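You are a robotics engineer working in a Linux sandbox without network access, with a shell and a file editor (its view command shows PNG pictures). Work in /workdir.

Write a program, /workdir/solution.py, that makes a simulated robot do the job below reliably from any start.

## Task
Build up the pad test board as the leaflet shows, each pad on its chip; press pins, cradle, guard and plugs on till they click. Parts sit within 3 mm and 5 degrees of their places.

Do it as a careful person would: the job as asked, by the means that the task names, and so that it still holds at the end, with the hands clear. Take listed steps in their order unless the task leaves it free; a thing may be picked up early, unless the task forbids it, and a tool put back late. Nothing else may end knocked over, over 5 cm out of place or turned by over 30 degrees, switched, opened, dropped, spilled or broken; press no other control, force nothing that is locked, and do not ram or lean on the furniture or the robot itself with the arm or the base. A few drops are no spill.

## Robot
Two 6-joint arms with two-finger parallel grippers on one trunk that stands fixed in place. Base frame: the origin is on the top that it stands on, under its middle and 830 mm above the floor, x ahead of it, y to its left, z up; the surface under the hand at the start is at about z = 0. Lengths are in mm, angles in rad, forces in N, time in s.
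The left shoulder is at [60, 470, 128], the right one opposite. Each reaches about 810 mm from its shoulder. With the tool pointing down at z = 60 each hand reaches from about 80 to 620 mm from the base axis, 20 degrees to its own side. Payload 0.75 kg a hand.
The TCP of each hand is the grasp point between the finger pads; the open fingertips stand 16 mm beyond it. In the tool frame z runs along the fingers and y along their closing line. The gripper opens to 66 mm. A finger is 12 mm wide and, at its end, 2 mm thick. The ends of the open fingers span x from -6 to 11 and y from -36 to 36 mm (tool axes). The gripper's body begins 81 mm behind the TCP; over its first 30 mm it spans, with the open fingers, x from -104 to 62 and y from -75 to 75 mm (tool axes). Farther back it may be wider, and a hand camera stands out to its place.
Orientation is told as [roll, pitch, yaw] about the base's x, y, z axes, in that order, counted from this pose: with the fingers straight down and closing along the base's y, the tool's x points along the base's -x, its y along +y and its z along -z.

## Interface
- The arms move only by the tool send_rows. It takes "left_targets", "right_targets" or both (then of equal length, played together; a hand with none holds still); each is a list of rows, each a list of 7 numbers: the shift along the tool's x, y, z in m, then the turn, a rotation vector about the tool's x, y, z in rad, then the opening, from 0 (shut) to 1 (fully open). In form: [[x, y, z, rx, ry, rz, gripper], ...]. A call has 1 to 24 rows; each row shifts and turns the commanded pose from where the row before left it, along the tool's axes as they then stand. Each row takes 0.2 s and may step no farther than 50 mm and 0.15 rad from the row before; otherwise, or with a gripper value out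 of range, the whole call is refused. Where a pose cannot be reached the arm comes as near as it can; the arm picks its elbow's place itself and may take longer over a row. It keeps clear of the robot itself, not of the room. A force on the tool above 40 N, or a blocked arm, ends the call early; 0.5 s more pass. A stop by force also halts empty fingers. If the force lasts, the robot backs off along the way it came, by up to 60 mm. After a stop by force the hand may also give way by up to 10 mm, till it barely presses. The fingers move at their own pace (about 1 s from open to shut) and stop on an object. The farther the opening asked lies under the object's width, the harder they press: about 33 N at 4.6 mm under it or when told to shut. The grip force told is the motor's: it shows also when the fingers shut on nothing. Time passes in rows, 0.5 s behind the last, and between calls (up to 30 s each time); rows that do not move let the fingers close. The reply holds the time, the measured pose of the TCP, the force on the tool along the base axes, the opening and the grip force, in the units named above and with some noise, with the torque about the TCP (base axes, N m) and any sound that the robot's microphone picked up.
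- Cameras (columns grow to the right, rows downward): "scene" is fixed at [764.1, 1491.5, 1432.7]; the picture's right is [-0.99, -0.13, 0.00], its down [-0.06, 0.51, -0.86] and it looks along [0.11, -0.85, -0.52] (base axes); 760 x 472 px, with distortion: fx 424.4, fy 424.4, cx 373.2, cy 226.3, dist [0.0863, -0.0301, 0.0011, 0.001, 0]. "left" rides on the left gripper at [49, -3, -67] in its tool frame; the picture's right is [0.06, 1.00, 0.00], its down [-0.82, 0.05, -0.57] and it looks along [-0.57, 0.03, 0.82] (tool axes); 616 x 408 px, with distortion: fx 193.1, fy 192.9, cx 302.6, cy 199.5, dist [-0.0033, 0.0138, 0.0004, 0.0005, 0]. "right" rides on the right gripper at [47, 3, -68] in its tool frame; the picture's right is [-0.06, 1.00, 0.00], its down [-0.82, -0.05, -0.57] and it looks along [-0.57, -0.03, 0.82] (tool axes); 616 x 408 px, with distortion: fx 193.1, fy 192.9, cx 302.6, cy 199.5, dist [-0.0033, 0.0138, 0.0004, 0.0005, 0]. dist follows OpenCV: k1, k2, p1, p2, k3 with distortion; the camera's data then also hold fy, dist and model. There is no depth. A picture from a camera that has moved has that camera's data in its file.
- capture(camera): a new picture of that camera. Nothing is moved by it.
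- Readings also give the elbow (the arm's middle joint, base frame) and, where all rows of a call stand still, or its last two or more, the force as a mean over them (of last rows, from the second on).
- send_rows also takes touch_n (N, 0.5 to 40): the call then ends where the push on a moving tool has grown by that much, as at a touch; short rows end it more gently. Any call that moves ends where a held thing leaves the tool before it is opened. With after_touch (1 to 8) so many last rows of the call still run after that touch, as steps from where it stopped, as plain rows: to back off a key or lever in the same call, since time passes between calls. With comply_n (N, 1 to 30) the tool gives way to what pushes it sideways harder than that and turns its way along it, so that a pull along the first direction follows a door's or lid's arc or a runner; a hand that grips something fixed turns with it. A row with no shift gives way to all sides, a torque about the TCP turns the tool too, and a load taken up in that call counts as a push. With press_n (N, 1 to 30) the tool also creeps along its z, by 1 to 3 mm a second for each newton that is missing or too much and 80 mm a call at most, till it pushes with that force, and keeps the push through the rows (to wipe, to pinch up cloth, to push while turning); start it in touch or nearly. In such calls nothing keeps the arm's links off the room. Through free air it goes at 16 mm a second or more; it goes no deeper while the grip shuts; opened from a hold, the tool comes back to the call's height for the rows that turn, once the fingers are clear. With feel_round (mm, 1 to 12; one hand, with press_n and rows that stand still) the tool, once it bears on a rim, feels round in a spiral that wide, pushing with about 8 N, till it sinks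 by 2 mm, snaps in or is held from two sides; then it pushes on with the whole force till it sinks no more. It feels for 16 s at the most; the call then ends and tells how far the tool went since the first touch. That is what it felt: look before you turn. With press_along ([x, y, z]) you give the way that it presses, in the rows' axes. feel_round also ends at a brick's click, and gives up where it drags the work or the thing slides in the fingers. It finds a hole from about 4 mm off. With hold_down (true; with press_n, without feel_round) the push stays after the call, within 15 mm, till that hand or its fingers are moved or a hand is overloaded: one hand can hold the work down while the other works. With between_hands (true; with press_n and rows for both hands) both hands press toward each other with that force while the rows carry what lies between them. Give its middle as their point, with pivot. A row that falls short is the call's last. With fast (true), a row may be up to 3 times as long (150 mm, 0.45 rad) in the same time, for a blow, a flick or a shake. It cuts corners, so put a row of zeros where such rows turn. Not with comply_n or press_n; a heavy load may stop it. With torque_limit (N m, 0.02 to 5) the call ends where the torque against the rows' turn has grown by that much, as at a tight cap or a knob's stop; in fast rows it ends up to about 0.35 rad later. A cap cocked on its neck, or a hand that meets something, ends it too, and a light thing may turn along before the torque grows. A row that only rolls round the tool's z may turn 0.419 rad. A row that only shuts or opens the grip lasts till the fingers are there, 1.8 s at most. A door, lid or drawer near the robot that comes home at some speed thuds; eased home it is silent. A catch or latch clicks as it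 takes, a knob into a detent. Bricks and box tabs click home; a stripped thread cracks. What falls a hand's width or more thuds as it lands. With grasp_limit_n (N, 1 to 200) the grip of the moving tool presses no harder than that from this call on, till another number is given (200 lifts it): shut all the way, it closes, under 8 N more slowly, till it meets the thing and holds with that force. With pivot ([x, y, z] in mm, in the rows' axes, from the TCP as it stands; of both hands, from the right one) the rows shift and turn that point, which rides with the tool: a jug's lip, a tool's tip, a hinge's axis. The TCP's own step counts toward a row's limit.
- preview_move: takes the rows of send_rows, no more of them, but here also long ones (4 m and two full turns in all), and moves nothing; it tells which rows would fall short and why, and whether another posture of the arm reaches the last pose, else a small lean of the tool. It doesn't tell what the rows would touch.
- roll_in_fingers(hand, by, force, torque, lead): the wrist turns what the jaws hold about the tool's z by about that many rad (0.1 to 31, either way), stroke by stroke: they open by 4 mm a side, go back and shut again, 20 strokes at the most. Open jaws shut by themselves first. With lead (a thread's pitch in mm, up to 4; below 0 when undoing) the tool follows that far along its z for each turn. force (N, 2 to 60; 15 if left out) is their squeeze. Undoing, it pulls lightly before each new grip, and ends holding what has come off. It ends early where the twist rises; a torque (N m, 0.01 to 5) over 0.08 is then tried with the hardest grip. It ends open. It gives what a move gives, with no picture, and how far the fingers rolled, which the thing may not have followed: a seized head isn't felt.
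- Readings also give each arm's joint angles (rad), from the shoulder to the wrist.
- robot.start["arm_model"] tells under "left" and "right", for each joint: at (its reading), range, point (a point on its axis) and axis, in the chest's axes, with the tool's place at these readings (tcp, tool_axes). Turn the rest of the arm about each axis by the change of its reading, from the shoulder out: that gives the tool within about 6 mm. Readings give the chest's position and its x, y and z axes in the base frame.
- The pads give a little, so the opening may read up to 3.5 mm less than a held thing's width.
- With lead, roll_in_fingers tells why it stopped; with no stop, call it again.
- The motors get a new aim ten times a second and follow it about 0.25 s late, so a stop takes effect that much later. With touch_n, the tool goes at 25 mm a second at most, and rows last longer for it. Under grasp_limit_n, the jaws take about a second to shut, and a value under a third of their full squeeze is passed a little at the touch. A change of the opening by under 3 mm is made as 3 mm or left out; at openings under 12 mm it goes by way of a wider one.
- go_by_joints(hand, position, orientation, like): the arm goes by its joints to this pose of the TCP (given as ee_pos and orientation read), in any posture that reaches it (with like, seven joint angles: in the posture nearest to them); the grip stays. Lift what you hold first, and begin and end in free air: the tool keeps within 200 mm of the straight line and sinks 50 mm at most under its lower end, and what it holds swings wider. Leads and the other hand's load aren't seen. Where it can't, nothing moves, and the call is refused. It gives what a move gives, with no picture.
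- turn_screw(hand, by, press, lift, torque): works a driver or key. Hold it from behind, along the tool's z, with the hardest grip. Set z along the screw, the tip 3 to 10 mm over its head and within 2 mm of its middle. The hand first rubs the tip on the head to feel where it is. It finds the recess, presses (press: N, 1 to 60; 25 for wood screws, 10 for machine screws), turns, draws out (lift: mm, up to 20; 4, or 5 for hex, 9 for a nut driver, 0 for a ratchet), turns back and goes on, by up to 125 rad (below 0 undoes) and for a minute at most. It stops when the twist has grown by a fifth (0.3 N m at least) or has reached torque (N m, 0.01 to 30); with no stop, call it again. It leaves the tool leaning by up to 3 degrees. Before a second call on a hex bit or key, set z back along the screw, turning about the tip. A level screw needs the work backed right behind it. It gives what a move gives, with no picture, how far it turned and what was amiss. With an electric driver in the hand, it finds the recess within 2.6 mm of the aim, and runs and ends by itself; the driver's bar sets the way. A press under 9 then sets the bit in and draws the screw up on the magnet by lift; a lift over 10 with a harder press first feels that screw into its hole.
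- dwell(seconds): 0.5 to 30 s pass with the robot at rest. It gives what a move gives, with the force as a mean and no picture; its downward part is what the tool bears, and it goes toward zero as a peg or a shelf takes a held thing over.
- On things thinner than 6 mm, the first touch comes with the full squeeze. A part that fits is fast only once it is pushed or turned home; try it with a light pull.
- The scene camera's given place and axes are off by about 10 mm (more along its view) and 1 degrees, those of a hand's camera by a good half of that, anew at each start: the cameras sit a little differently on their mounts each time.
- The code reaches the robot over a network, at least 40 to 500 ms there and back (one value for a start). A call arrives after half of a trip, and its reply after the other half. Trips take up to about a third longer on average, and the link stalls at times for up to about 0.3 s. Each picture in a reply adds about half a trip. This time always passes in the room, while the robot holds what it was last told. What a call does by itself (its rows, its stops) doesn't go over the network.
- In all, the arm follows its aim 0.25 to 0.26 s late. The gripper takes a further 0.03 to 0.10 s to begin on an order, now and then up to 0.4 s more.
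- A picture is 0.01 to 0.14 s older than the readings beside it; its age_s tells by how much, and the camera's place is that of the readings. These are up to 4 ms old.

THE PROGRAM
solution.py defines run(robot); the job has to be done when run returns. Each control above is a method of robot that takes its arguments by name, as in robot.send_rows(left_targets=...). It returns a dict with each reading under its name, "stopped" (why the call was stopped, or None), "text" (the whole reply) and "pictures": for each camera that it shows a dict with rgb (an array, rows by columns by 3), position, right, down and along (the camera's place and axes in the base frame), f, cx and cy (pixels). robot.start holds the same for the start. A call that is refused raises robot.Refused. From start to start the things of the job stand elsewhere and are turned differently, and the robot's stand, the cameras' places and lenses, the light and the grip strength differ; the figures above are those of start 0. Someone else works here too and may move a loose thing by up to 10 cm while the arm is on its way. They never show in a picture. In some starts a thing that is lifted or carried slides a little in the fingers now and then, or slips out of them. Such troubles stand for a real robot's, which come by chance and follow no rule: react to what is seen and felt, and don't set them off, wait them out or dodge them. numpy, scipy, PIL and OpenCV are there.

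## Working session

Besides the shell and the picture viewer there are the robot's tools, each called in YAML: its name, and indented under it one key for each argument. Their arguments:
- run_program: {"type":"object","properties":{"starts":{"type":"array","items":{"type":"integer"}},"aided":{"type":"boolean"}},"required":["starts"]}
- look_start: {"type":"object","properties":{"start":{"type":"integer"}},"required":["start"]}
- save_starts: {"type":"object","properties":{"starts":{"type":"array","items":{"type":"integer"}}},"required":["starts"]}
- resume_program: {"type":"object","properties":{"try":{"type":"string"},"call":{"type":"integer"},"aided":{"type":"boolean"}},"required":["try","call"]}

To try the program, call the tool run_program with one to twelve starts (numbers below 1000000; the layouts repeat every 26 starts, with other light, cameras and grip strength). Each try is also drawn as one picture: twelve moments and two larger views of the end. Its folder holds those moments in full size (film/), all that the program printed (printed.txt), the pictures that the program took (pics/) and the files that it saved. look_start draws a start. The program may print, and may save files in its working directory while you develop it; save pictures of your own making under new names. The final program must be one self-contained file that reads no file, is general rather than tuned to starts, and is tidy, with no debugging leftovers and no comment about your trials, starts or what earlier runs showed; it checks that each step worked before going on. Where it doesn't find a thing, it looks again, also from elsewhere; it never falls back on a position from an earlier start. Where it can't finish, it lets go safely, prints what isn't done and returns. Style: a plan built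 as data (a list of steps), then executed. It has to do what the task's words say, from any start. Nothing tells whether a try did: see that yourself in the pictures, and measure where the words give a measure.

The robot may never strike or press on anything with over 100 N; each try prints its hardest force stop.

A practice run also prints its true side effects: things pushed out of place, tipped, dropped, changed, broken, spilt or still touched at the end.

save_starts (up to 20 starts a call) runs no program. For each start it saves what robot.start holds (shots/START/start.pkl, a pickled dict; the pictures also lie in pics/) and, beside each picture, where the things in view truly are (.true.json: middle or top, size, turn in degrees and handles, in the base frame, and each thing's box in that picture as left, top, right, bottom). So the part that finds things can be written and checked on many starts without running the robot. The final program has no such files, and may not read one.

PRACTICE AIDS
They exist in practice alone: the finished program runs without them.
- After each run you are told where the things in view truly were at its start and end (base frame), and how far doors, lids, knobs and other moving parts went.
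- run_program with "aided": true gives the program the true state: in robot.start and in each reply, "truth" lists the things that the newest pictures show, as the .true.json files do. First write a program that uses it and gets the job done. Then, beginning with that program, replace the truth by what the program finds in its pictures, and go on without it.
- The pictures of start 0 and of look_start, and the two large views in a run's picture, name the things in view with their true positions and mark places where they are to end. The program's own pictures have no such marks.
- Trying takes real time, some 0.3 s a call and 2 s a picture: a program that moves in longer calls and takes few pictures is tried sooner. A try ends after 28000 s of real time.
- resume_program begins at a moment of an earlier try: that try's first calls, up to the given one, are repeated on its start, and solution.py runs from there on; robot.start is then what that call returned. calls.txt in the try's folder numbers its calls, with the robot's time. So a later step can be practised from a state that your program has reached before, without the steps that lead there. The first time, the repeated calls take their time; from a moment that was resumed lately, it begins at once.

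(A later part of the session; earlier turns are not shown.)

```bash
cd /workdir && cat src/m_survey.py src/n_stock.py src/o_mount.py src/z_plan.py
```

```text
# ---------------------------------------------------------------- getting the bearings

def overlook(scene):
    """Pictures of the whole bench from both hands, whose cameras are placed on the way."""
    for arm in scene.arms:
        arm.follow(np.linspace(arm.q, at_height(arm.link, arm.q, max(320, arm.tool[2, 3])), 6)[1:], 0)
    for arm in scene.arms:
        sweep(arm, lookout(arm, *LOOKOUTS[0]))
    shots = []
    for arm in scene.arms:
        placed = False
        for place in LOOKOUTS:
            sweep(arm, lookout(arm, *place))
            shots.append(arm.look())
            if not placed:
                arm.grip(20)
                placed = find_lens(arm, [shots[-1], arm.look()])
                arm.grip(OPEN)
        sweep(arm, lookout(arm, *LOOKOUTS[0]))
        if not placed:
            raise Setback(f"the {arm.name} camera doesn't show the fingers")
    for shot in shots:
        shot.refresh()
    return shots


def get_bearings(scene):
    """Find the board, the trays and the leaflet, and learn how each arm differs from its readings."""
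    scene.overview += overlook(scene)
    scene.find_board(scene.overview)
    if not scene.board:
        raise Setback("the board isn't to be seen")
    scene.calibrate(scene.overview, (8,))
    scene.find_furniture(scene.overview)
    for arm in scene.arms:
        for distance in np.linspace(340, 230, 8):
            scene.overview += look_at(scene, arm, scene.board.centre, distance, [scene.board], anyhow=True)
        park(scene, arm)
    scene.find_board(scene.overview)
    scene.calibrate(scene.overview, (8, 3))
    scene.find_furniture(scene.overview)
    for kind in (SINK_TRAY, FAN_TRAY, LEAFLET):
        if not scene.of(kind):
            raise Setback(f"the {kind.name} isn't to be seen")


# ---------------------------------------------------------------- the leaflet

LEAFLET_HOLD = shift(0, 57, 264) @ turn("x", -30.3 * DEG) @ shift(z=-12) @ pose(DOWNWARD)
LEAFLET_LIFT = 55


def find_leaflet(scene, arm):
    """Look at the leaflet from above and note where it stands; False if it isn't near where it was."""
    leaflet, = scene.of(LEAFLET)
    shots = []
    for x in (-170, 170, 0):
        shots += look_at(scene, arm, apply(leaflet.pose, (x, 20, 200)), 260, [leaflet])
    scene.screen(shots, leaflet)
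    fit = best_fit(shots, LEAFLET, [leaflet.pose], spread((25, 25, 0.01), (0.01, 0.01, 6)), scene.rng, 8, 40, 0.5)
    note("leaflet", fit.score, fit.count, to_twist(inverse(leaflet.pose) @ fit.pose) / spread(1, 1))  #D
    found = fit.score > 0.25 and paper_share(shots, fit.pose) > 0.6
    if found:
        leaflet.pose = flat(*fit.pose[:2, 3], 0, heading(fit.pose))
    return found


def leaflet_way(scene, arm, goal):
    """The least gap, and the leaflet's poses, on its best way round the arm's turret to goal."""
    leaflet, = scene.of(LEAFLET)
    axis = shift(*arm.link.stand[:2, 3])
    start, end = (inverse(axis) @ shift(z=LEAFLET_LIFT) @ where for where in (leaflet.pose, goal))
    swing = np.diff([np.arctan2(where[1, 3], where[0, 3]) for where in (start, end)])[0]
    ways = []
    for inward in (0, 15, 30, 45, -15):
        drawn = shift(*-inward * unit(start[:2, 3])) @ start
        round_ = [turn("z", angle) @ drawn for angle in np.linspace(0, swing, int(abs(swing) / 0.05) + 2)]
        way = axis @ np.vstack([between(start, drawn, 12), round_, between(round_[-1], end, 12)])
        skin = LEAFLET.skin @ np.swapaxes(way[:, :3, :3], 1, 2) + way[:, None, :3, 3]
        gap = min(gaps(thing.kind.solids, thing.pose, skin, np.zeros(skin.shape[1]))[2:-2].min(initial=60)
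                  for thing in scene.of(POST, SIGN))
        ways.append((min(gap, norm(skin[..., :2] - axis[:2, 3], axis=2).min() - 70, 25), way))
    return max(ways, key=lambda pair: pair[0])


def carry_leaflet(scene, arm, goal):
    """Take the leaflet by its top edge and stand it at goal."""
    leaflet, = scene.of(LEAFLET)
    make_way(scene, arm)
    for _ in range(5):
        if not find_leaflet(scene, arm):
            scene.things.remove(leaflet)
            shots = [shot for place in OUTER_LOOKOUTS + LOOKOUTS[:6] for shot in [look_from(arm, place)]]
            scene.pick_out(shots, PlanView(shots, (-500, -1000), (700, 1000), 5, scene), LEAFLET, 14)
            leaflet, = scene.of(LEAFLET) or [leaflet]
            scene.things = [thing for thing in scene.things if thing is not leaflet] + [leaflet]
            continue
        miss = to_twist(inverse(goal) @ leaflet.pose)
        if norm(miss[:3]) < 22 and norm(miss[3:]) < 8 * DEG:
            return park(scene, arm)
        gap, way = leaflet_way(scene, arm, goal)
        hold = min((LEAFLET_HOLD, LEAFLET_HOLD @ turn("z", np.pi)),
                   key=lambda each: abs(arm.link.solve(leaflet.pose @ each)[0][5]))
        note("way", gap, arm.link.solve(leaflet.pose @ hold)[0])  #D
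        arm.grip(OPEN)
        go(scene, arm, arm.link.solve(leaflet.pose @ hold @ shift(z=-75))[0])
        if not arm.line(leaflet.pose @ hold, 6):
            arm.line(leaflet.pose @ hold @ shift(z=-75), 15)
            continue
        arm.settle(leaflet.pose @ hold, FINGERTIP, across=2, tries=3)
        arm.grip(0)
        note("gripped", arm.opening, arm.force)  #D
        if arm.opening > 1 and arm.line(way[0] @ hold, 8) and arm.follow(arm.link.solve(way @ hold)[0]):
            arm.settle(way[-1] @ hold, FINGERTIP, across=3, tries=3)
        reached = arm.tool @ inverse(hold)
        leaflet.pose = flat(*reached[:2, 3], 0, heading(reached))
        if arm.opening > 1:
            arm.line(shift(z=6) @ leaflet.pose @ hold, 6)
            arm.lower(leaflet.pose @ hold, FINGERTIP, 8, -3)
            arm.relax()
        note("set", arm.opening, arm.force, arm.tool[:3, 3] - (goal @ hold)[:3, 3])  #D
        arm.grip(OPEN)
        arm.line(arm.tool @ shift(z=-75), 15)
    raise Setback("the leaflet doesn't stand where it should")


def look_from(arm, place):
    arm.follow(np.linspace(arm.q, at_height(arm.link, arm.q, max(310, arm.tool[2, 3])), 6)[1:], 0)
    sweep(arm, lookout(arm, *place))
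    return arm.look()


def set_leaflet_aside(scene):
    """If the leaflet stands between an arm and the parts, stand it on the bare top beside that arm."""
    leaflet, = scene.of(LEAFLET)
    home = leaflet.pose if scene.leaflet_home is None else scene.leaflet_home
    arm = scene.nearest_arm(home[:3, 3])
    axis = shift(*arm.link.stand[:2, 3])
    if norm(home[:2, 3] - axis[:2, 3]) > 400:
        return
    make_way(scene, arm)
    shots = [look_from(arm, place) for place in OUTER_LOOKOUTS]
    plan = PlanView(shots, axis[:2, 3] - 750, axis[:2, 3] + 750, 5, scene)
    scene.things += [Thing(SIGN, where) for score, where in plan.suggest(SIGN, scene.of(SIGN), 1, 0) if score > 0.25]
    for swing in (125, 135, 115, 145, 105):
        goal = axis @ turn("z", -arm.link.side * swing * DEG) @ inverse(axis) @ home
        note("aside", swing, plan.clutter(LEAFLET, goal), leaflet_way(scene, arm, goal)[0])  #D
        if plan.clutter(LEAFLET, goal) < 0.015 and leaflet_way(scene, arm, goal)[0] > 0:
            scene.leaflet_home = home
            return carry_leaflet(scene, arm, goal)
    park(scene, arm)


def put_leaflet_back(scene):
    if scene.leaflet_home is not None:
        carry_leaflet(scene, scene.nearest_arm(scene.leaflet_home[:3, 3]), scene.leaflet_home)
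        scene.leaflet_home = None


# ---------------------------------------------------------------- taking stock

# The loose parts, those that are plainest to see first.
STOCK = {SINK: 1, CRADLE: 1, GUARD: 1, FAN: 2, BLUE_PAD: 1, YELLOW_PAD: 1, PINK_PAD: 1,
         RED_PLUG: 1, ORANGE_PLUG: 1, PIN: 4, WHITE_PLUG: 1}
SURE, LIKELY = 0.62, 0.42


def comb(scene, points, distance):
    """Pictures of many places, each taken by the nearer arm."""
    shots = []
    for arm in scene.arms:
        own = [point for point in points if scene.nearest_arm(point) is arm]
        if own:
            make_way(scene, arm)
        while own:
            point = own.pop(norm(np.array(own) - arm.tool[:3, 3], axis=1).argmin())
            shots += look_at(scene, arm, point, distance)
    return shots


def best_shots(shots, point, count=3):
    """The pictures that show a place from nearest and most steeply."""
    def worth(shot):
        line = shot.camera[:3, 3] - point
        framed = shot.shows(shot.project(point + lattice((-25, 25, 3), (-25, 25, 3), (0, 0, 1)))).mean()
        return framed ** 2 * line[2] / norm(line) ** 2.5

    return sorted(shots, key=worth)[-count:]


def look_closely(scene, kind, point):
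    arm = scene.nearest_arm(point)
    make_way(scene, arm)
    shots = look_at(scene, arm, point, 130 + max(kind.size) / 3)
    return shots and shots + look_aside(scene, arm)


def note_parts(scene, shots, centres, reach, kinds):
    """Add the missing parts that the pictures show around some places, with a closer look where in doubt."""
    plans = [PlanView(shots, centre[:2] - reach, centre[:2] + reach, 2, scene) for centre in centres]
    for kind in kinds:
        missing = STOCK[kind] - len(scene.of(kind))
        if missing <= 0:
            continue
        hints = [each for plan in plans for each in plan.suggest(kind, scene.things, 12, 20)]
        hints = distinct(hints, [kind.middle], 20, 2 * missing + (8 if kind.round else 2))
        hints += [(0, where) for where in scene.rack_places(kind)]
        found = []
        for _, where in hints:
            point = apply(where, kind.middle)
            found += scene.recognise(best_shots(shots, point), kind, point, 6)
        note(kind.name, np.array([merit for merit, _ in distinct(found, [kind.head], 0.8 * kind.width, missing + 4)]))  #D
        for merit, where in distinct(found, [kind.head], 0.8 * kind.width, missing + 4):
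            point = apply(where, kind.middle)
            if len(scene.of(kind)) == STOCK[kind] or merit < 0.1 or scene.taken(apply(where, kind.head)):
                continue
            if merit < SURE and (close := look_closely(scene, kind, point)):
                merit, where = max(scene.recognise(close, kind, point, 10), key=lambda pair: pair[0], default=(0, None))
                note(" closer", merit)  #D
            if merit > LIKELY and not scene.taken(apply(where, kind.head)):
                scene.things.append(Thing(kind, where))
                check_truth(scene.things[-1])  #D


def take_stock(scene, kinds=tuple(STOCK), reach=270):
    """Go over the trays, the board and the top around them, and note where the parts lie."""
    grounds = scene.of(SINK_TRAY, FAN_TRAY, BOARD)
    points = [apply(tray.pose, point) for tray in grounds
              for point in lattice((60 - reach, reach - 60, 4), (80 - reach, reach - 80, 4), (10, 10, 1))
              if tray is not scene.board]
    shots = comb(scene, points + [scene.board.centre], 200)
    scene.calibrate(scene.overview + shots, (3,))
    note_parts(scene, shots, [ground.centre for ground in grounds], reach, kinds)


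def find(scene, kind):
    """The loose parts of a kind; where none is known, they are looked for, first where the last one was lost."""
    if not scene.loose(kind) and scene.last_seen is not None:
        points = scene.last_seen * (1, 1, 0) + lattice((-65, 65, 2), (-65, 65, 2), (15, 15, 1))
        note_parts(scene, comb(scene, [*points, points.mean(0)], 190), [scene.last_seen], 150, [kind])
    scene.last_seen = None
    if not scene.loose(kind):
        take_stock(scene, [kind], scene.rng.uniform(260, 330))
    if not scene.loose(kind):
        raise Setback(f"no {kind.name} is to be seen")
    return scene.loose(kind)


# ---------------------------------------------------------------- picking up and setting down

def lose(scene, thing, reason):
    scene.things = [each for each in scene.things if each is not thing]
    scene.last_seen = thing.centre
    raise Setback(f"the {thing.kind.name} {reason}")


def approach(scene, thing, move):
    """Bring the open hand to just before a grasp, and look whether the part is there."""
    arm, kind = move.arm, thing.kind
    make_way(scene, arm)
    grasp = arm.link.forward(move.pick)
    back = 35 + max(kind.size) / 4
    for up, behind in ((10, back), (30, back), (50, back), (50, 20), (60, 0), (35, 0)):
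        q, reach = arm.link.solve(shift(z=up) @ grasp @ shift(z=-behind))
        if within_reach(q, reach) and scene.room(arm, q, OPEN).min() > 4:
            break
    if arm.width != OPEN:
        arm.grip(OPEN)
    go(scene, arm, q)
    shots = look_aside(scene, arm)
    arm.follow([q])
    shots.append(arm.look())
    found = [each for each in scene.recognise(shots, kind, thing.centre, 15, [thing])
             if not scene.taken(apply(each[1], kind.head), [thing])]
    keep(shots, kind, found[0][1] if found else thing.pose)  #D
    note("approach", kind.name, np.array([each[0] for each in found]))  #D
    if not found or found[0][0] < LIKELY - 0.1:
        lose(scene, thing, "isn't where it was")
    near = [each for each in found if each[0] > 0.7 * found[0][0]]
    thing.pose = min(near, key=lambda each: norm(apply(each[1], kind.head) - apply(thing.pose, kind.head)))[1]
    check_truth(thing)  #D


def take(scene, things, seat):
    """Pick up whichever of the things is easiest to bring to the seat; gives the move that this begins."""
    for arm in scene.arms:
        park(scene, arm)
    moves = [choose_move(scene, thing, seat) for thing in things]
    thing, move = min(zip(things, moves), key=lambda pair: pair[1].cost)
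    for _ in range(3):
        note("move", thing.kind.name, move.arm.name, move.cost, move.goal is seat, move.opening)  #D
        if np.isinf(move.cost):
            raise Setback(f"the {thing.kind.name} can't be grasped")
        approach(scene, thing, move)
        planned, move = move, choose_move(scene, thing, seat, move)
        if np.isfinite(move.cost) and move.arm is planned.arm and np.abs(move.pick - planned.pick).max() < 0.5:
            break
    else:
        raise Setback(f"the {thing.kind.name} doesn't show clearly")
    arm, kind = move.arm, thing.kind
    grasp = arm.link.forward(move.pick)
    arm.grip(move.opening)
    arm.line(shift(z=kind.size[2] / 2 + 18) @ grasp, 10)
    arm.settle(grasp, FINGERTIP, across=0.8, tries=12)
    arm.relax()
    left = arm.error(grasp, FINGERTIP)[2]
    note("at", left, apply(inverse(grasp) @ arm.tool, FINGERTIP) - FINGERTIP, np.arccos(-grasp[2, 2]) / DEG)  #D
    if left > 4:
        arm.line(shift(z=40) @ grasp, 10)
        lose(scene, thing, "can't be got at")
    arm.grip(0, grasp_limit_n=kind.squeeze)
    miss = (inverse(arm.tool) @ grasp)[:3, 3] * (1, 0, 1)
    held = Thing(kind, shift(*miss) @ inverse(move.hold.pose))
    held.seat = held.pose
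    note("shut", arm.opening)  #D
    if not -4 < arm.opening - kind.width < 1.1:
        arm.grip(move.opening)
        arm.line(shift(z=40) @ grasp, 10)
        lose(scene, thing, "isn't between the fingers")
    scene.things.remove(thing)
    arm.load, scene.last_seen = held, thing.centre
    arm.line(shift(z=20) @ grasp, 5)
    check_load(scene, arm)
    return move


def check_load(scene, arm, shot=None):
    """Make sure that the hand still has its part, and see how that lies in the fingers."""
    load = arm.load
    if arm.opening < load.kind.width - 4.5:
        arm.load = None
        raise Setback(f"the {load.kind.name} slipped out of the fingers")
    if shot:
        shot.blockers = []
        sigma = spread((1.2, 0.3, 1.2), (0.7, 3, 0.7))
        fit = best_fit([shot], load.kind, [shot.tool @ load.pose], sigma, scene.rng, 2, 8)
        if fit.score < 0.45:
            wider = best_fit([shot], load.kind, [shot.tool @ load.pose], 4 * sigma, scene.rng, 6, 24, 0.6)
            fit = wider if wider.score > fit.score + 0.12 else fit
        keep([shot], load.kind, fit.pose)  #D
        if fit.score > 0.3:
            load.pose = weigh_depth(arm, inverse(shot.tool) @ fit.pose)
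        note("held", fit.score, fit.count, to_twist(inverse(shot.tool @ load.seat) @ fit.pose) / spread(1, 1), (inverse(load.seat) @ load.pose)[:3, 3])  #D


def weigh_depth(arm, seen):
    """One picture tells poorly how far off a small part is: there, trust the grasp unless the part has slid."""
    load = arm.load
    middle = apply(seen, load.kind.head)
    line, slide = unit(middle - arm.lens[:3, 3]), middle - apply(load.seat, load.kind.head)
    doubt = 0.6 + np.square(np.cross(slide, line)).sum()
    blur = np.square(32 / load.kind.width)
    return shift(*-line * (slide @ line) * blur / (blur + doubt)) @ seen


def placing(scene, arm, where):
    """The pose, among those that are as good as this one, in which the hand can best leave its part."""
    kind = arm.load.kind
    load, arm.load = arm.load, None
    cost, q, _ = reach_costs(scene, arm, kind, where, [inverse(load.pose)], [kind.width + 6], (), slack=4)
    arm.load = load
    if np.isinf(cost[0]):
        raise Setback(f"the {kind.name} is held awkwardly")
    return arm.link.forward(q[0]) @ load.pose


def release(scene, arm, where):
    """Let go of the part, which now lies at this pose, and draw the hand up and back."""
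    thing = Thing(arm.load.kind, where)
    arm.relax()
    arm.grip(arm.opening + 7, grasp_limit_n=200)
    arm.load = None
    scene.things.append(thing)
    arm.line(shift(z=22) @ arm.tool, 5)
    return thing


def set_down(scene, arm, spot):
    spot = placing(scene, arm, spot)
    go(scene, arm, arm.link.solve(shift(z=15) @ spot @ inverse(arm.load.pose))[0])
    check_load(scene, arm, arm.look())
    target = placing(scene, arm, spot) @ inverse(arm.load.pose)
    arm.settle(shift(z=4) @ target, FINGERTIP, across=2, tries=3)
    arm.lower(target, FINGERTIP, 9, -1.5)
    release(scene, arm, spot)


def put_by(scene, arm):
    """Lay down what the hand holds at the best free spot."""
    load, arm.load = arm.load, None
    spots = free_spots(scene, load, 40)
    costs = [reach_costs(scene, arm, load.kind, spot, [inverse(load.pose)], [load.kind.width + 6], ())[0][0] for spot in spots]
    arm.load = load
    if not np.isfinite(costs).any():
        raise Setback(f"there is no free spot for the {load.kind.name}")
    set_down(scene, arm, spots[np.argmin(costs)])


# ---------------------------------------------------------------- mounting parts

# Where to try a part when it doesn't go in, in mm from where its place seems to be.
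TRIALS = [(0, 0)] * 2 + [(radius * np.cos(angle), radius * np.sin(angle))
                         for radius, count in ((1.1, 6), (2.2, 8)) for angle in np.arange(count) * 2 * np.pi / count]


def see_board(scene, arm, shots):
    """Note where the pictures put the board with all that is mounted on it; True if they show it."""
    for shot in scene.screen(shots, scene.board, *scene.mounted):
        shot.blockers += [(arm.load.kind.shape, shot.tool @ arm.load.pose)] if arm.load else []
    fit = best_fit(shots, scene.assembly, [scene.board.pose], spread(2, 0.6), scene.rng, 2, 8, 0.55)
    note("board", fit.score, fit.count, to_twist(inverse(scene.board.pose) @ fit.pose) / spread(1, 1))  #D
    if fit.score > 0.42 and fit.count > 60:
        scene.place_board(fit.pose)
    return fit.score > 0.42


def find_board_again(scene, arm):
    """Look for a board that isn't where it was."""
    shots = [shot for _ in range(3) for shot in look_at(scene, arm, scene.board.centre, 330, [scene.board], True)]
    scene.screen(shots, scene.board, *scene.mounted)
    level = flat(*scene.board.pose[:2, 3], 0, heading(scene.board.pose))
    guesses = [level] + [guess for shot in shots for guess in green_patches(shot)]
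    fit = best_fit(shots, scene.assembly, guesses, spread((15, 15, 1), (0.3, 0.3, 5)), scene.rng, 6, 20, 0.55)
    note("board again", fit.score, to_twist(inverse(scene.board.pose) @ fit.pose) / spread(1, 1))  #D
    if fit.score > 0.4:
        scene.place_board(fit.pose)
    raise Setback("the board wasn't where it had been")


def see_seat(scene, arm, part, seat, shots):
    """The pose of a seat, given in the board's frame, by the pictures."""
    check_load(scene, arm, shots[-1])
    if not see_board(scene, arm, shots):
        find_board_again(scene, arm)
    for host in scene.of(part.host):
        fit = fit_shape(shots, host.kind.shape, host.pose, spread(0.6, 0.4), (2.5, 2, 1.5))
        note("host", fit.score, fit.count, to_twist(inverse(host.pose) @ fit.pose) / spread(1, 1))  #D
        return fit.pose @ inverse(host.seat) @ seat
    return scene.board.pose @ seat


def put_in(scene, arm, part):
    """Bring the held part over its seat, guide it in and push it home; gives whether it clicked."""
    seat = inverse(scene.board.pose) @ placing(scene, arm, scene.board.pose @ shift(*part.seat))
    hover = shift(z=part.entry + 18) @ scene.board.pose @ seat @ inverse(arm.load.pose)
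    go(scene, arm, arm.link.solve(hover)[0])
    check_load(scene, arm)
    shots = look_aside(scene, arm, 30 + part.kind.width / 2)
    arm.line(hover, 15)
    place = see_seat(scene, arm, part, seat, shots + [arm.look()])
    place = placing(scene, arm, place)
    seat = inverse(scene.board.pose) @ place
    seat = flat(*part.seat, heading(seat) if part.kind.round else np.round(heading(seat) / (np.pi / 2)) * np.pi / 2)
    clicks = arm.clicks
    span = part.kind.size[0] / 2
    for trial, offset in enumerate(TRIALS):
        for above, across in ((6, 1), (1.3, 0.35)):
            target, point = shift(*offset) @ place @ inverse(arm.load.pose), arm.load.pose[:3, 3]
            start = shift(z=part.entry + above) @ target
            done = arm.settle(start, point, span, across, 14)
            note("over", done, apply(arm.tool, point) - apply(start, point))  #D
            if above > 2 and trial < 2 and part.kind.size[0] < 50:
                place = see_seat(scene, arm, part, seat, [arm.look()])
        left = part.entry and arm.lower(target, point, 11, -0.5, span)
        note("in", trial, left, apply(arm.tool, point) - apply(target, point))  #D
        if not part.entry or left < part.entry - 3.5:
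            break
        arm.relax()
        check_load(scene, arm)
        arm.line(shift(z=part.entry + 10) @ target, 5)
    else:
        arm.line(hover, 8)
        raise Setback(f"the {part.kind.name} doesn't go in")
    if part.push and arm.clicks == clicks:
        left = arm.lower(target, point, part.push, -6, span, 1.0)
        note("pushed", left, arm.clicks - clicks, arm.force, apply(arm.tool, point) - apply(target, point))  #D
    check_load(scene, arm)
    return release(scene, arm, place), seat, arm.clicks > clicks


def see_mounted(scene, arm, thing, seat):
    """How the part lies in its seat: the twist from there, or None if it isn't near."""
    for step in (shift(z=25) @ arm.tool @ shift(z=-25), shift(z=25) @ arm.tool):
        q, reach = arm.link.solve(step)
        if within_reach(q, reach) and scene.room(arm, q, OPEN).min() > 3:
            arm.follow([q])
            break
    arm.grip(OPEN)
    shots = [arm.look()] + look_aside(scene, arm)
    see_board(scene, arm, shots)
    scene.screen(shots, thing)
    sigma = spread((1.5, 1.5, 0.05), (0.1, 0.1, 0.01 if thing.kind.round else 2))
    fit = best_fit(shots, thing.kind, [scene.board.pose @ seat], sigma, scene.rng, 3, 10, 0.6)
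    keep(shots, thing.kind, fit.pose)  #D
    note("mounted", fit.score, fit.count, to_twist(inverse(scene.board.pose @ seat) @ fit.pose) / spread(1, 1))  #D
    thing.pose = fit.pose
    return to_twist(inverse(scene.board.pose @ seat) @ fit.pose) if fit.score > 0.35 else None


def mount(scene, part):
    """Fetch a part and mount it on the board."""
    for _ in range(4):
        seat = scene.board.pose @ shift(*part.seat)
        move = take(scene, find(scene, part.kind), seat)
        if move.goal is seat:
            break
        set_down(scene, move.arm, move.goal)
    else:
        raise Setback(f"the {part.kind.name} can't be brought to its place")
    thing, seat, clicked = put_in(scene, move.arm, part)
    error = see_mounted(scene, move.arm, thing, seat)
    seated = error is not None and norm(error[:2]) < 2.2 and abs(error[2]) < 2.2 and abs(error[5]) < 3.5 * DEG
    if not (clicked or seated):
        raise Setback(f"the {part.kind.name} doesn't sit right")
    scene.add_mounted(thing, shift(*part.seat))


# ---------------------------------------------------------------- the plan

# A part's seat is in the board's frame; entry is how far above it the part meets its guides, push the most
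# force for its click (0: it is only laid in), host the part that it has to be lined up with.
Part = namedtuple("Part", "kind seat entry push host", defaults=[0, 0, None])
Step = namedtuple("Step", "what action details", defaults=[()])


def mounting(what, *part):
    return Step(what, mount, [Part(*part)])


PLAN = [
    Step("find the board, the trays and the leaflet", get_bearings),
    Step("make room for the arms", set_leaflet_aside),
    Step("find the parts", take_stock),
    mounting("lay the blue pad on its chip", BLUE_PAD, (-36, 12, 25.6)),
    mounting("lay the pink pad on its chip", PINK_PAD, (0, 12, 27.6)),
    mounting("lay the yellow pad on its chip", YELLOW_PAD, (36, 12, 23.6)),
    mounting("set the heat sink on the pads", SINK, (0, 12, 31.6), 12.4),
    mounting("press the first pin in", PIN, (-66, -6, 22.6), 15, 33),
    mounting("press the second pin in", PIN, (66, 30, 22.6), 15, 33),
    mounting("press the third pin in", PIN, (66, -6, 22.6), 15, 33),
    mounting("press the fourth pin in", PIN, (-66, 30, 22.6), 15, 33),
    mounting("press the cradle on", CRADLE, (0, 12, 49.6), 12, 33),
    mounting("lay the first fan in", FAN, (-22, 12, 64.6), 8, 0, CRADLE),
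    mounting("lay the second fan in", FAN, (22, 12, 64.6), 8, 0, CRADLE),
    mounting("press the guard on", GUARD, (0, 12, 72.6), 12, 33, CRADLE),
    mounting("press the red plug in", RED_PLUG, (-40, -39, 21.7), 10, 33),
    mounting("press the white plug in", WHITE_PLUG, (0, -39, 21.7), 10, 33),
    mounting("press the orange plug in", ORANGE_PLUG, (40, -39, 21.7), 10, 33),
]
TIDYING = [
    Step("put the leaflet back", put_leaflet_back),
    Step("take the hands away", lambda scene: [park(scene, arm) for arm in scene.arms]),
]
ATTEMPTS = 3


def recover(scene):
    """After a setback: ease off, rise a little and lay down what a hand still holds."""
    for arm in scene.arms:
        arm.relax()
        if arm.tool[2, 3] < 130:
            arm.follow(at_height(arm.link, np.tile(arm.q, (4, 1)), arm.tool[2, 3] + np.linspace(8, 32, 4)))
        if arm.load:
            check_load(scene, arm)
            put_by(scene, arm)


def carry_out(scene, step):
    """Try a step until it has worked; False if it never did."""
    for attempt in range(ATTEMPTS):
        try:
            if attempt:
                recover(scene)
            step.action(scene, *step.details)
            return True
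        except Setback as setback:
            print(f"{step.what}: {setback}")
    return False


def run(robot):
    scene = Scene([Arm(robot, name) for name in ("left", "right")])
    undone = list(PLAN)
    while undone and carry_out(scene, undone[0]):
        undone.pop(0)
    undone += [step for step in [Step("lay down what is held", recover)] + TIDYING if not carry_out(scene, step)]
    print("not done: " + "; ".join(step.what for step in undone) if undone else "The board is built up.")
```

```bash
cd /workdir && cat p7.py devlib.py x/dbg0.py x/dbg1.py build.sh x/sub.py vv.py
```

```text
from devlib import *
from multiprocessing import Pool
import time
cv2.setNumThreads(1)
O=pickle.load(open('v/close.pkl','rb')); Z={(z[0],z[1]):z for z in pickle.load(open('v/pins.pkl','rb'))}
SEATS=[('blue pad',-36,12,25.6),('pink pad',0,12,27.6),('yellow pad',36,12,23.6),('heat sink',0,12,31.6),('pin',-66,-6,22.6),('pin',66,-6,22.6),('pin',-66,30,22.6),('pin',66,30,22.6),('cradle',0,12,49.6),('fan',-22,12,64.6),('fan',22,12,64.6),('guard',0,12,72.6),('red plug',-40,-39,21.7),('white plug',0,-39,21.7),('orange plug',40,-39,21.7)]
def world(r):
    d,sc=scene(r); seen=set()
    for o in sorted([o for o in O if o['run']==r],key=lambda o:-max([x['m'] for x in o['res'] if norm(x['err'])<14],default=0)):
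        if o['i'] in seen: continue
        seen.add(o['i']); k=KINDS[o['kind']]; g=[x for x in o['res'] if norm(x['err'])<14]
        w=Z[r,o['i']][2] if (r,o['i']) in Z else g[0]['pose'] if g else shift(*o['t']['centre'])@shift(z=-21)
        w=w.copy(); w[2,3]+=o['t']['centre'][2]-apply(w,k.middle)[2]
        if o['t']['tilt']==0: w=flat(*apply(w,k.middle)[:2],o['t']['centre'][2]-k.middle[2],heading(w))
        sc.things.append(Thing(k,w))
    for a in sc.arms: a.q=a.link.solve(shift(*a.link.stand[:2,3])@turn('z',-5*DEG*a.link.side)@shift(300,0,320)@pose(DOWNWARD))[0]
    return d,sc
def aside(sc):
    L=sc.of(LEAFLET)[0]; a=min(sc.arms,key=lambda a:norm(a.link.stand[:2,3]-L.pose[:2,3])); c=a.link.stand[:2,3]
    if norm(L.pose[:2,3]-c)<400: L.pose=shift(*c,0)@turn("z",-125*DEG*a.link.side)@shift(*-c,0)@L.pose
def one(r):
    d,sc=world(r); aside(sc); t0=time.time(); done=[]; o=r[9:].ljust(3); import io,contextlib; buf=io.StringIO()
    for n,x,y,z in SEATS:
        c=[t for t in sc.of(KINDS[n]) if t not in done]; seat=sc.board.pose@shift(x,y,z)
        if not c: o+=' none'; continue
        t=c[0]; m=choose_move(sc,t,seat); o+=f' {m.arm.name[0]}{m.cost:.0f}'
        if np.isinf(m.cost):
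            with contextlib.redirect_stdout(buf):
                print('  ',n,t.centre.round(),t.pose[:3,2].round(2),'pick',[round(float(pick_costs(sc,a,t,t.pose)[0].min()),1) for a in sc.arms],'seat',[round(float(place_costs(sc,a,t,seat,np.array([h.final for h in t.kind.holds])).min()),1) for a in sc.arms]); why(sc,t,n=1)
        elif m.goal is not seat: t.pose=m.goal; m=choose_move(sc,t,seat); o+=f'>{m.arm.name[0]}{m.cost:.0f}'+('' if m.goal is seat else '>')
        t.pose=seat; done.append(t)
    print(o,f'{time.time()-t0:.0f}s\n'+buf.getvalue(),flush=True,end='')
if __name__=='__main__': Pool(2).map(one,[r for r in ALL if len(sys.argv)<2 or r.split('start')[1] in sys.argv[1:]],1)
import glob,os
_src=open('/workdir/x/dbg0.py').read()+'RESUME=None;QUIET=0\n'+''.join(open(f).read() for f in sorted(glob.glob('/workdir/src/*.py')))+open('/workdir/x/dbg1.py').read()
exec(compile(_src,'SRC','exec'))
import pickle
from dev import zoom,save,pics,camT
def draw(shot,items,sc=3,box=None,grid=0):
    px=[shot.project(apply(w,shot.outline(s,w)[0])) for s,w in items]
    if box is None:
        a=np.vstack(px); 
        if len(a)==0: a=np.array([[0,0],[616,408]])
        box=(max(0,int(a[:,0].min())-15),max(0,int(a[:,1].min())-15),min(616,int(a[:,0].max())+15),min(408,int(a[:,1].max())+15))
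    o=zoom(shot.rgb,box,sc,grid)
    for p in px:
        for u,v in p: cv2.circle(o,(int(((u-box[0]+.5)*sc-.5)*8),int(((v-box[1]+.5)*sc-.5)*8)),8,(255,0,255),-1,cv2.LINE_AA,3)
    return o
def fit_params(make,par,free,views,reaches=(4,3,2,1.5,1.5),sigma=None,verbose=True):
    """views: list of [shot,pose]; joint fit of params and per-view poses"""
    par=dict(par)
    for reach in reaches:
        base=make(par); alts=[make({**par,k:par[k]+1e-3}) for k in free]
        J=[];O=[];W=[]; n=len(free)+6*len(views)
        for i,(shot,w) in enumerate(views):
            tc=inverse(shot.camera)@w; eye=inverse(tc)[:3,3]
            pts,tan=base.edges(eye); ok=~base.hides(eye,pts)&shot.shows(shot.pixels(apply(tc,pts)))
            px,nr=shot.normals(tc,pts[ok],tan[ok]); off,st=shot.crossings(px,nr,reach)
            j=np.zeros((ok.sum(),n))
            for k,a in enumerate(alts):
                q=a.edges(eye)[0]
                if len(q)!=len(pts): continue
                j[:,k]=((shot.pixels(apply(tc,q[ok]))-px)*nr).sum(1)/1e-3
            for k,s in enumerate(np.eye(6)*1e-4): j[:,len(free)+6*i+k]=((shot.pixels(apply(tc@from_twist(s),pts[ok]))-px)*nr).sum(1)/1e-4
            J.append(j);O.append(off);W.append(np.clip((st-.015)/.05,0,1))
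        J=np.vstack(J);O=np.concatenate(O);W=np.concatenate(W); x=np.zeros(n)
        D=np.diag(np.r_[np.ones(len(free))*.3,np.tile(1/np.square(spread(30,10) if sigma is None else sigma),len(views))])
        for s in(1,.6,.4,.3,.3):
            w=W/(1+((O-J@x)/max(s*reach,.5))**2)**2; H=J.T@(J*w[:,None])+D; x=np.linalg.solve(H,J.T@(w*O))
        for k,name in enumerate(free): par[name]+=x[k]
        for i,v in enumerate(views): v[1]=v[1]@from_twist(x[len(free)+6*i:][:6])
    sd=np.sqrt(np.diag(np.linalg.inv(H)))*.5
    if verbose: print(' '.join(f'{k}={par[k]:.2f}({sd[i]:.2f})' for i,k in enumerate(free)), 'score',(W*np.exp(-.5*((O-J@x)/.7)**2)).mean())
    return par
def unpack(d):
    s=Shot.__new__(Shot); s.__dict__.update(d); s.smooth=cv2.GaussianBlur(s.rgb.astype(np.float32),(0,0),.6); s.blockers=[]; return s
def crop(s,P,half,size=300,gamma=.6,upright=True):
    """virtual camera aimed at P, upright"""
    C=s.camera[:3,3]; z=unit(np.array(P)-C); x=unit(np.cross(z,UP)); y=np.cross(z,x); g=np.linspace(-half,half,size)
    X=np.array(P)+g[None,:,None]*x+g[:,None,None]*y
    o=cv2.remap(s.rgb,s.project(X).astype(np.float32),None,cv2.INTER_CUBIC)
    return (255*(o/255.)**gamma).astype(np.uint8)
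np.set_printoptions(linewidth=200,suppress=True,precision=2)
class _R: pass
def load(run,calibrated=True):
    d=pickle.load(open(glob.glob(f'/workdir/runs/{run}/data.pkl')[-1],'rb')); r=_R(); r.start=d['start']
    arms={h:Arm(r,h) for h in('left','right')}
    for a,(l,lens,lf) in zip(arms.values(),d['cal']):
        a.lens_fit=lf; a.lens=lf[0]
        if calibrated: a.link.__dict__.update(l); a.lens=lens
    shots=[]
    for l in d['log']:
        a=arms[l['hand']]; a.opening=l['opening']; p=dict(l['picture']); p['rgb']=cv2.imdecode(p['rgb'],1)
        s=Shot(p,a,l['q']); s.tag=l['tag']; s.at=l.get('at'); s.truth=l['truth']; shots.append(s)
    d['truth']=[t for t in d['truth'] if 'size' in t]; d['arms']=list(arms.values()); d['shots']=shots; d['robot']=r
    return d
def true(d,name): return [t for t in d['truth'] if t['name']==name]
def ortho(s,W,z,half,res=1,grid=20):
    g=np.arange(-half,half,res); X=np.stack([*np.meshgrid(g,-g),np.full((len(g),)*2,z)],-1); px=s.project(apply(W,X))
    o=cv2.remap(s.rgb,px.astype(np.float32),None,cv2.INTER_CUBIC); o[~s.shows(px,0)]//=3
    if grid:
        for v in np.arange(-(half//grid)*grid,half,grid):
            p=int((v+half)/res); cv2.line(o,(p,0),(p,6),(255,255,0)); cv2.line(o,(0,p),(6,p),(255,255,0))
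            if v%(2*grid)==0: cv2.putText(o,str(int(v)),(p-10,18),0,.35,(255,255,0)); cv2.putText(o,str(int(-v)),(8,p+4),0,.35,(255,255,0))
    return o
ALL=[os.path.basename(os.path.dirname(f)) for f in sorted(glob.glob('/workdir/runs/01[89]_*/data.pkl'),key=lambda f:int(f.split('start')[1].split('/')[0]))]
KINDS={k.name:k for k in list(globals().values()) if isinstance(k,Kind)}
def scene(r):
    d=load(r); things,cal=pickle.load(open('/workdir/v/big.pkl','rb'))[r]; sc=Scene(d['arms'])
    for a,(l,lens,lf) in zip(sc.arms,cal): a.link.__dict__.update(l); a.lens=lens; a.q=np.array([-0.09,-0.22,1.48,0,1.78,-0.35])
    for s in d['shots']: s.refresh()
    sc.things+=[Thing(KINDS[n],w) for n,w in things if n!='camera post']; sc.board=sc.of(BOARD)[0]; return d,sc
import json
def state(run,tag='end'): return undump(f'/workdir/runs/{run}/state_{tag}.pkl')[0]
def run_pics(run): return sorted(glob.glob(f'/workdir/runs/{run}/pics/*_[lr]*.png'),key=lambda f:int(os.path.basename(f).split('_')[0]))
def pic_shot(sc,f,opening=66):
    p=json.load(open(f[:-3]+'json')); p['rgb']=cv2.imread(f)[...,::-1]; a=sc.arms['right' in os.path.basename(f)]; a.opening=opening
    return Shot(p,a,a.told.solve(camera_pose(p)@inverse(a.mount))[0])
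def why(sc,th,where=None,opening=None,n=3):
    k=th.kind; where=th.pose if where is None else where; lying=k.round and abs(where[2,2])<.95
    tools=upright(k,where)@(k.turns[::12] if lying else k.turns)@np.array([h.pose for h in k.holds])[:,None]
    names=['ground','robot']+[t.kind.name for t in sc.things if t is not th]
    for arm in sc.arms:
        q,r=arm.link.solve(tools); ok=within_reach(q,r)&(tools[...,2,2]<-.45); idx=np.argwhere(ok)
        if not len(idx): print('  ',arm.name,'out of reach',r.min().round()); continue
        room=sc.room(arm,q[ok],opening or k.width+6,[th]); room[:,0]+=2.5
        for i in np.argsort(-room.min(1))[:n]:
            print('  ',arm.name,'hold',idx[i],'lean',int(np.degrees(np.arccos(-tools[tuple(idx[i])][2,2]))),[(names[j],round(float(room[i,j]),1)) for j in np.argsort(room[i])[:3]])
import pickle,time,sys,os,traceback
import numpy as np
np.set_printoptions(linewidth=200,suppress=True,precision=2)
class DBG: calls=0; now=0; truth={}; last=None; scene=None; views=[]
def _f(v):
    if isinstance(v,(float,np.floating)): return f'{v:.2f}'
    if isinstance(v,np.ndarray): return '['+' '.join(f'{x:.2f}'.rstrip('0').rstrip('.') if abs(x)<10 else f'{x:.0f}' for x in v.ravel())+']'
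    return str(v)
def note(*a): print(f'  #{DBG.calls}',*map(_f,a),flush=True)
def heard(arm,reply):
    for l in reply['text'].split('\n'):
        if l.startswith('heard') or 'out of reach' in l: note('TEXT',arm.name,l[:120])
    if reply.get('stopped'): note('STOPPED',arm.name,str(reply['stopped'])[:140],arm.force)
TN={'heat sink':'heat sink','cradle':'fan cradle','guard':'fan guard','fan':'cooling fan','pin':'push pin','pad':'gap pad','plug':'sensor plug'}
def check_truth(thing):
    n=thing.kind.name; n=TN.get(n) or TN[n.split()[-1]]; T=[np.array(t['centre']) for t in DBG.truth.get(n,[])]
    if T:
        e=min((thing.centre-t for t in T),key=np.linalg.norm); note('  truth',thing.kind.name,thing.centre,'err',e,'tilt',int(np.degrees(np.arccos(thing.pose[2,2].clip(-1,1)))),'!!!' if np.linalg.norm(e)>8 else '')
def keep(shots,kind,where): DBG.views.append((DBG.calls,kind,where,[copy.copy(s) for s in shots]))
def trace(arm,*a):
    with open('trace.txt','a') as f: print(f'#{DBG.calls}',*map(_f,a),file=f)


class Spy:
    def __init__(s,robot): s.__dict__['r']=robot
    def __getattr__(s,k):
        f=getattr(s.r,k)
        if k in('start','Refused'): return f
        def g(**a):
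            r=f(**a); DBG.calls+=1; DBG.last=r; DBG.now=r.get('time',DBG.now)
            for t in r.get('truth') or []:
                if 'size' in t: DBG.truth[t['name']]=[u for u in DBG.truth.get(t['name'],[]) if norm(np.subtract(u['centre'],t['centre']))>6]+[t]
            return r
        return g
def _shot_state(s):
    d=dict(s.__dict__); d['rgb']=cv2.imencode('.png',d['rgb'])[1]; d.pop('smooth'); d['free']=np.packbits(d['free'],1); d['blockers']=[]; return d
def _shot_load(s,d):
    s.__dict__.update(d); s.rgb=cv2.imdecode(d['rgb'],1); s.free=np.unpackbits(d['free'],1).astype(bool); s.smooth=cv2.GaussianBlur(s.rgb.astype(np.float32),(0,0),.6)
Shot.__getstate__=_shot_state; Shot.__setstate__=_shot_load
_G=globals()
class _P(pickle.Pickler):
    def persistent_id(s,o):
        if isinstance(o,Spy): return 'robot'
        if isinstance(o,Kind):
            for k,v in _G.items():
                if v is o: return k
        if isinstance(o,type) and _G.get(o.__name__) is o and o.__module__==Arm.__module__: return o.__name__
class _U(pickle.Unpickler):
    robot=None
    def persistent_load(s,k): return _U.robot if k=='robot' else _G[k]
def dump(obj,path):
    with open(path,'wb') as f: _P(f,2).dump(obj)
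def undump(path): return _U(open(path,'rb')).load()
def snapshot(scene,tag):
    o=scene.overview; scene.overview=[]
    for a in scene.arms: a.reply={k:v for k,v in a.reply.items() if k!='pictures'}
    dump((scene,DBG.calls),f'state_{tag}.pkl'); scene.overview=o
_carry_out=carry_out
def carry_out(scene,step):
    DBG.scene=scene; k=[i for i,s in enumerate(PLAN+TIDYING) if s is step]
    if k: snapshot(scene,k[0])
    t=time.time(); print(f'== {k} {step.what} call {DBG.calls} t={DBG.now:.0f}',flush=True); ok=_carry_out(scene,step); note('ok' if ok else 'FAILED',f'{time.time()-t:.0f}s'); return ok
_run=run
def run(robot):
    spy=_U.robot=Spy(robot)
    try:
        if RESUME:
            f=f'/workdir/runs/{RESUME[0]}/state_{RESUME[1]}.pkl'; scene,DBG.calls=undump(f if os.path.exists(f) else f'/workdir/runs/{RESUME[0]}/state_end.pkl')
            for a in scene.arms: a.__dict__={**dict(strain=np.zeros(6),aim=a.q+sag(a.q)),**a.__dict__}
            scene.assembly.__dict__={**BOARD.__dict__,**scene.assembly.__dict__}
            for s in (PLAN+TIDYING)[RESUME[1]:RESUME[2]]:
                if not carry_out(scene,s): break
        else: _run(spy)
    except Exception: print(traceback.format_exc()[-900:])
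    finally:
        if DBG.scene: snapshot(DBG.scene,'end')
        if DBG.views: dump(DBG.views,'views.pkl')
    if QUIET: print("."*1990)
#!/bin/sh
# build.sh            : final solution.py (lines marked #D stripped)
# build.sh d [run step [last]] : debug build, optionally resuming from runs/<run>/state_<step>.pkl
cd /workdir
if [ "$1" = d ]; then
  R=None; [ -n "$2" ] && R="('$2',$3,${4:-99})"
  { cat x/dbg0.py; echo "RESUME=$R; QUIET=${QUIET:-1}"; cat src/*.py x/dbg1.py $EXTRA; } > solution.py
else
  cat src/*.py | grep -v '#D$' > solution.py
fi
python -c "import ast;ast.parse(open('/workdir/solution.py').read())"
def sub(f,a,b,n=1):
    f=f if '/' in f else __import__('glob').glob(f'/workdir/src/{f}*.py')[0]
    s=open(f).read(); assert a in s,(f,a); open(f,'w').write(s.replace(a,b) if n==0 else s.replace(a,b,n))
from devlib import *
# usage: vv.py run call [call...]  -> v/vv.png
V=undump(glob.glob(f'runs/{sys.argv[1]}*/views.pkl')[0]); rows=[]
for call,kind,where,shots in V:
    if str(call) in sys.argv[2:]:
        row=[]
        for s in shots:
            c=s.project(apply(where,kind.middle)); d=norm(s.camera[:3,3]-where[:3,3]); h=int(np.clip(max(kind.size)*1.0*193/d+10,30,200))
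            box=(int(np.clip(c[0]-h,0,616-2*h)),int(np.clip(c[1]-h,0,408-2*h))); box=(*box,box[0]+2*h,box[1]+2*h)
            s.blockers=[]
            row+=[cv2.resize(zoom(s.rgb,box,4,0),(330,330)),cv2.resize(draw(s,[(kind.shape,where)],330/(2*h) ,box),(330,330))]
        rows.append(np.hstack((row+[0*row[0]]*4)[:4]))
cv2.imwrite('v/vv.png',np.vstack(rows)[...,::-1])
```

View /workdir/start0/pics/000_scene.png

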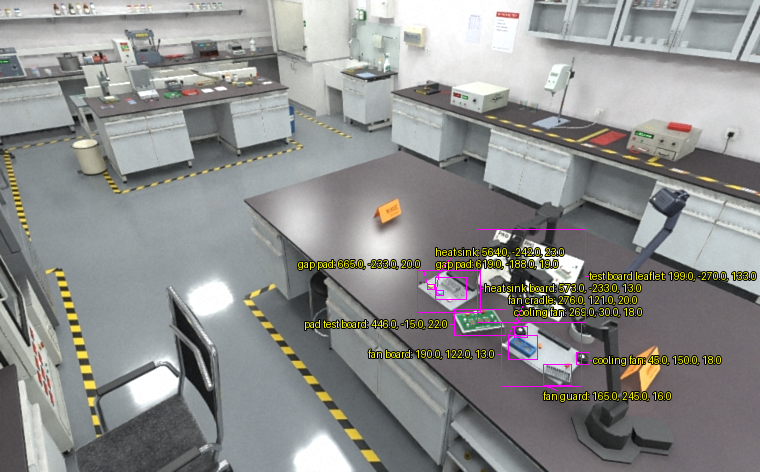

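```bash
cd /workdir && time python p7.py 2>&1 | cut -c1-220
```

```text
1   r2 r1 r5 r2 r4>r1 r1 r4>r1 linf l3>r0 r1 r0 r1 r5 l1 l1 16s
   pin [ 798. -333.   14.] [-0.82  0.57  0.09] pick [inf, inf] seat [inf, 0.0]
   left out of reach 877.0
   right out of reach 620.0
0   r1 r1 r1 r1 r4>r1 linf linf r1 l2 l1 r1 l2 l4>r1 l3>r1 r4>r1 21s
   pin [ 494. -244.   14.] [-0.53  0.84  0.08] pick [inf, inf] seat [0.3, 0.3]
   left out of reach 616.0
   right hold [10  0] lean 35 [('heat sink tray', -3.6), ('ground', 3.7), ('board', 9.4)]
   pin [ 703. -256.   14.] [ 0.79 -0.24 -0.57] pick [inf, inf] seat [0.0, 0.0]
   left out of reach 830.0
   right out of reach 560.0
4   l1 l1 l2 l1 r2 l1 r4>l1 r2 linf l0 l1 l3 l4>l1 linf linf 11s
   cradle [687. 206.  20.] [0. 0. 1.] pick [inf, inf] seat [0.0, inf]
   left out of reach 656.0
   right out of reach 797.0
   white plug [681. 426.   7.] [-0.71  0.7  -0.1 ] pick [inf, inf] seat [0.1, 0.2]
   left hold [17  1] lean 12 [('ground', -4.0), ('fan tray', 35.0), ('sign', 51.9)]
   right out of reach 1078.0
   orange plug [508. 292.  14.] [-0.72  0.69  0.04] pick [inf, inf] seat [0.2, 0.2]
   left hold [4 1] lean 57 [('fan tray', -3.8), ('ground', 2.5), ('camera post', 60.0)]
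   right out of reach 863.0
2   l0 l0 l0 l0 l6 l1 l1 l3>l1 r0 r0 r0 r0 r2 r1 r4>r1 18s
5   r0 r0 r1 r0 l7>l1 r4>l1 r1 r5 l1 l1 l1 linf l4>r1 l4>r1 l4>r1 23s
   guard [732. 237.  12.] [ 0.16 -0.03  0.99] pick [inf, inf] seat [0.4, 0.0]
   left out of reach 726.0
   right out of reach 860.0
7   l0 l0 l0 l0 l2 l4>l1 l2 l1 r0 r0 l1 r1 r4>r1 r6>r1 r6>r1 27s
8   r1 r1 r3 r1 r1 r2 r4>r1 r4>r1 r0 r0 r0 r2 r2 linf l1 14s
   white plug [276. 198.  14.] [-0.92 -0.39 -0.01] pick [0.0, inf] seat [inf, 0.4]
   left hold [20  0] lean 0 [('ground', 4.7), ('robot', 60.0), ('camera post', 60.0)]
   right out of reach 589.0
9   l1 l1 l1 l0 l4 r4>r1 linf l4>l1 l3 l1 l2 l4 l3>l1 none l6>l1 15s
   pin [262.  92.   6.] [ 0.96 -0.29  0.02] pick [inf, inf] seat [0.0, 0.3]
   left hold [12  1] lean 33 [('ground', -2.1), ('pin', 0.5), ('board', 14.4)]
   right out of reach 599.0
10  r1 l0 r1 l0 linf r3 r1 l9>l1 l0 l0 l1 l2 l2 l1 l4>l1 12s
   pin [ 51. -56.   8.] [-0.99 -0.12 -0.07] pick [inf, inf] seat [0.0, 0.1]
   left hold [27  1] lean 35 [('camera post', -13.3), ('heat sink tray', -6.1), ('ground', 2.3)]
   right hold [27  1] lean 35 [('camera post', -13.3), ('heat sink tray', -6.1), ('ground', 2.3)]
12  r1 r0 r1 r0 r4>l1 r7>r1 linf none r2 l1 r0 r0 l3 l3 l1 11s
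   pin [ 727. -204.    6.] [ 0.04 -0.99  0.15] pick [inf, inf] seat [0.2, 0.1]
   left out of reach 848.0
   right out of reach 678.0
11  r0 r0 r0 r1 linf r9>r1 r4>r1 l0 linf l0 l0 linf l1 l3>l1 l1 19s
   pin [244. -85.  14.] [0.99 0.04 0.12] pick [inf, inf] seat [0.0, 0.0]
   left hold [17  1] lean 0 [('heat sink tray', -6.8), ('ground', 6.6), ('pin', 17.4)]
   right hold [6 0] lean 43 [('heat sink tray', -5.9), ('heat sink', -5.2), ('board', -3.0)]
   cradle [574.  73.  19.] [ 0.09 -0.09  0.99] pick [inf, inf] seat [0.0, 0.5]
   left out of reach 607.0
   right out of reach 626.0
   guard [714. 212.  12.] [ 0.11 -0.09  0.99] pick [inf, inf] seat [0.0, 0.7]
   left out of reach 702.0
   right out of reach 787.0
13  r0 r0 r0 r0 r1 linf r3>l1 r5>l1 l1 l1 l1 l3 l1 l1 l1 13s
   pin [184.  10.   6.] [-0.79 -0.61  0.09] pick [inf, inf] seat [0.0, 0.2]
   left hold [18  0] lean 1 [('ground', -2.0), ('heat sink tray', -0.7), ('camera post', 6.5)]
   right hold [17  1] lean 1 [('ground', -2.0), ('heat sink tray', -0.5), ('camera post', 44.2)]
14  l0 l0 l0 l0 l1 l1 l1 l4>l1 r0 r1 r0 r0 l1 r2 r4>l1 15s
15  r0 r0 r0 l2 r1 l3>l1 r1 linf l1 l0 l0 l8>l0 l4>l1 l2 l3 18s
   pin [ 141. -105.   14.] [0.82 0.55 0.13] pick [inf, inf] seat [0.1, 0.1]
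   left hold [18  0] lean 0 [('heat sink tray', -2.0), ('ground', 6.6), ('camera post', 31.1)]
   right hold [18  0] lean 0 [('heat sink tray', -2.0), ('ground', 6.6), ('camera post', 31.1)]
17  r0 r0 r0 r0 linf r1 linf r4>r1 l0 l1 l1 l3 l4>l1 l1 l3 13s
   pin [  60. -135.   14.] [-0.63 -0.77  0.12] pick [inf, inf] seat [0.0, 0.0]
   left hold [22  0] lean 13 [('heat sink tray', -4.8), ('camera post', -1.2), ('ground', 5.4)]
   right hold [15  0] lean 13 [('heat sink tray', -4.7), ('ground', 5.4), ('pin', 13.6)]
   pin [274. -41.   6.] [ 0.99 -0.09  0.13] pick [inf, inf] seat [0.0, 0.1]
   left hold [20  0] lean 7 [('ground', -12.6), ('board', -7.3), ('heat sink', 12.4)]
   right hold [19  1] lean 7 [('ground', -12.6), ('board', -7.3), ('heat sink', 14.4)]
20  l1 l1 r2 l0 r8>r1 r3 r1 r1 l3 l1 l7>l0 l1 none l5>l1 l4>l1 19s
19  l0 l0 l0 l0 l4>l1 l8>l1 linf l7>l1 r0 r0 r0 r0 r1 r1 r1 21s
   pin [332. 258.  14.] [0.02 0.99 0.12] pick [inf, inf] seat [0.0, 0.1]
   left hold [19  1] lean 6 [('heat sink tray', -3.9), ('ground', 6.0), ('leaflet', 40.0)]
   right out of reach 646.0
21  r0 r0 r1 r0 r6 r3 r1 l0 l2 l0 l1 l2 l4>r1 l5>r1 linf 14s
   orange plug [436. 223.  14.] [-0.52  0.86 -0.  ] pick [inf, inf] seat [inf, 0.2]
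   left hold [6 0] lean 50 [('fan tray', -5.5), ('ground', -4.9), ('camera post', 60.0)]
   right out of reach 732.0
23  r1 l1 l2 l1 r5>r1 l1 r1 l1 l1 l1 l1 l5 l4>r1 l5>r1 l4>r2 18s
24  l1 l1 r1 l2 r1 r1 r1 l1 l3 l1 l1 l1 l4>l1 l1 l3>l1 11s
32  r1 r0 r1 r0 r1 r1 r1 r1 r0 r2 r0 r2 l1 linf l1 4s
   white plug [309. -44.   6.] [-1.   -0.05 -0.02] pick [inf, inf] seat [0.4, 0.4]
   left hold [21  1] lean 5 [('ground', -2.9), ('board', -0.3), ('pin', 6.1)]
   right hold [21  1] lean 5 [('ground', -2.9), ('board', -0.3), ('pin', 6.1)]
25  r1 r1 r0 r0 r3>r1 r4>l1 r3>l1 r1 linf l1 l1 linf l2 l2 l1 16s
   cradle [556. 130.  20.] [0. 0. 1.] pick [inf, inf] seat [0.5, 0.0]
   left out of reach 602.0
   right out of reach 621.0
   guard [668. 254.  16.] [0. 0. 1.] pick [inf, inf] seat [0.6, 0.0]
   left out of reach 613.0
   right out of reach 785.0
42  r0 r0 r0 r0 r1 r3 r3>r1 r0 l0 r1 r0 l0 linf l3>l1 l2 14s
   red plug [286.  62.   6.] [ 0.8   0.6  -0.09] pick [inf, inf] seat [0.2, 0.0]
   left hold [22  0] lean 1 [('ground', -15.6), ('board', -7.6), ('pin', 4.1)]
   right hold [21  1] lean 1 [('ground', -15.6), ('board', -7.4), ('pin', 3.9)]
real	3m11.764s
user	6m7.381s
sys	0m4.659s
```

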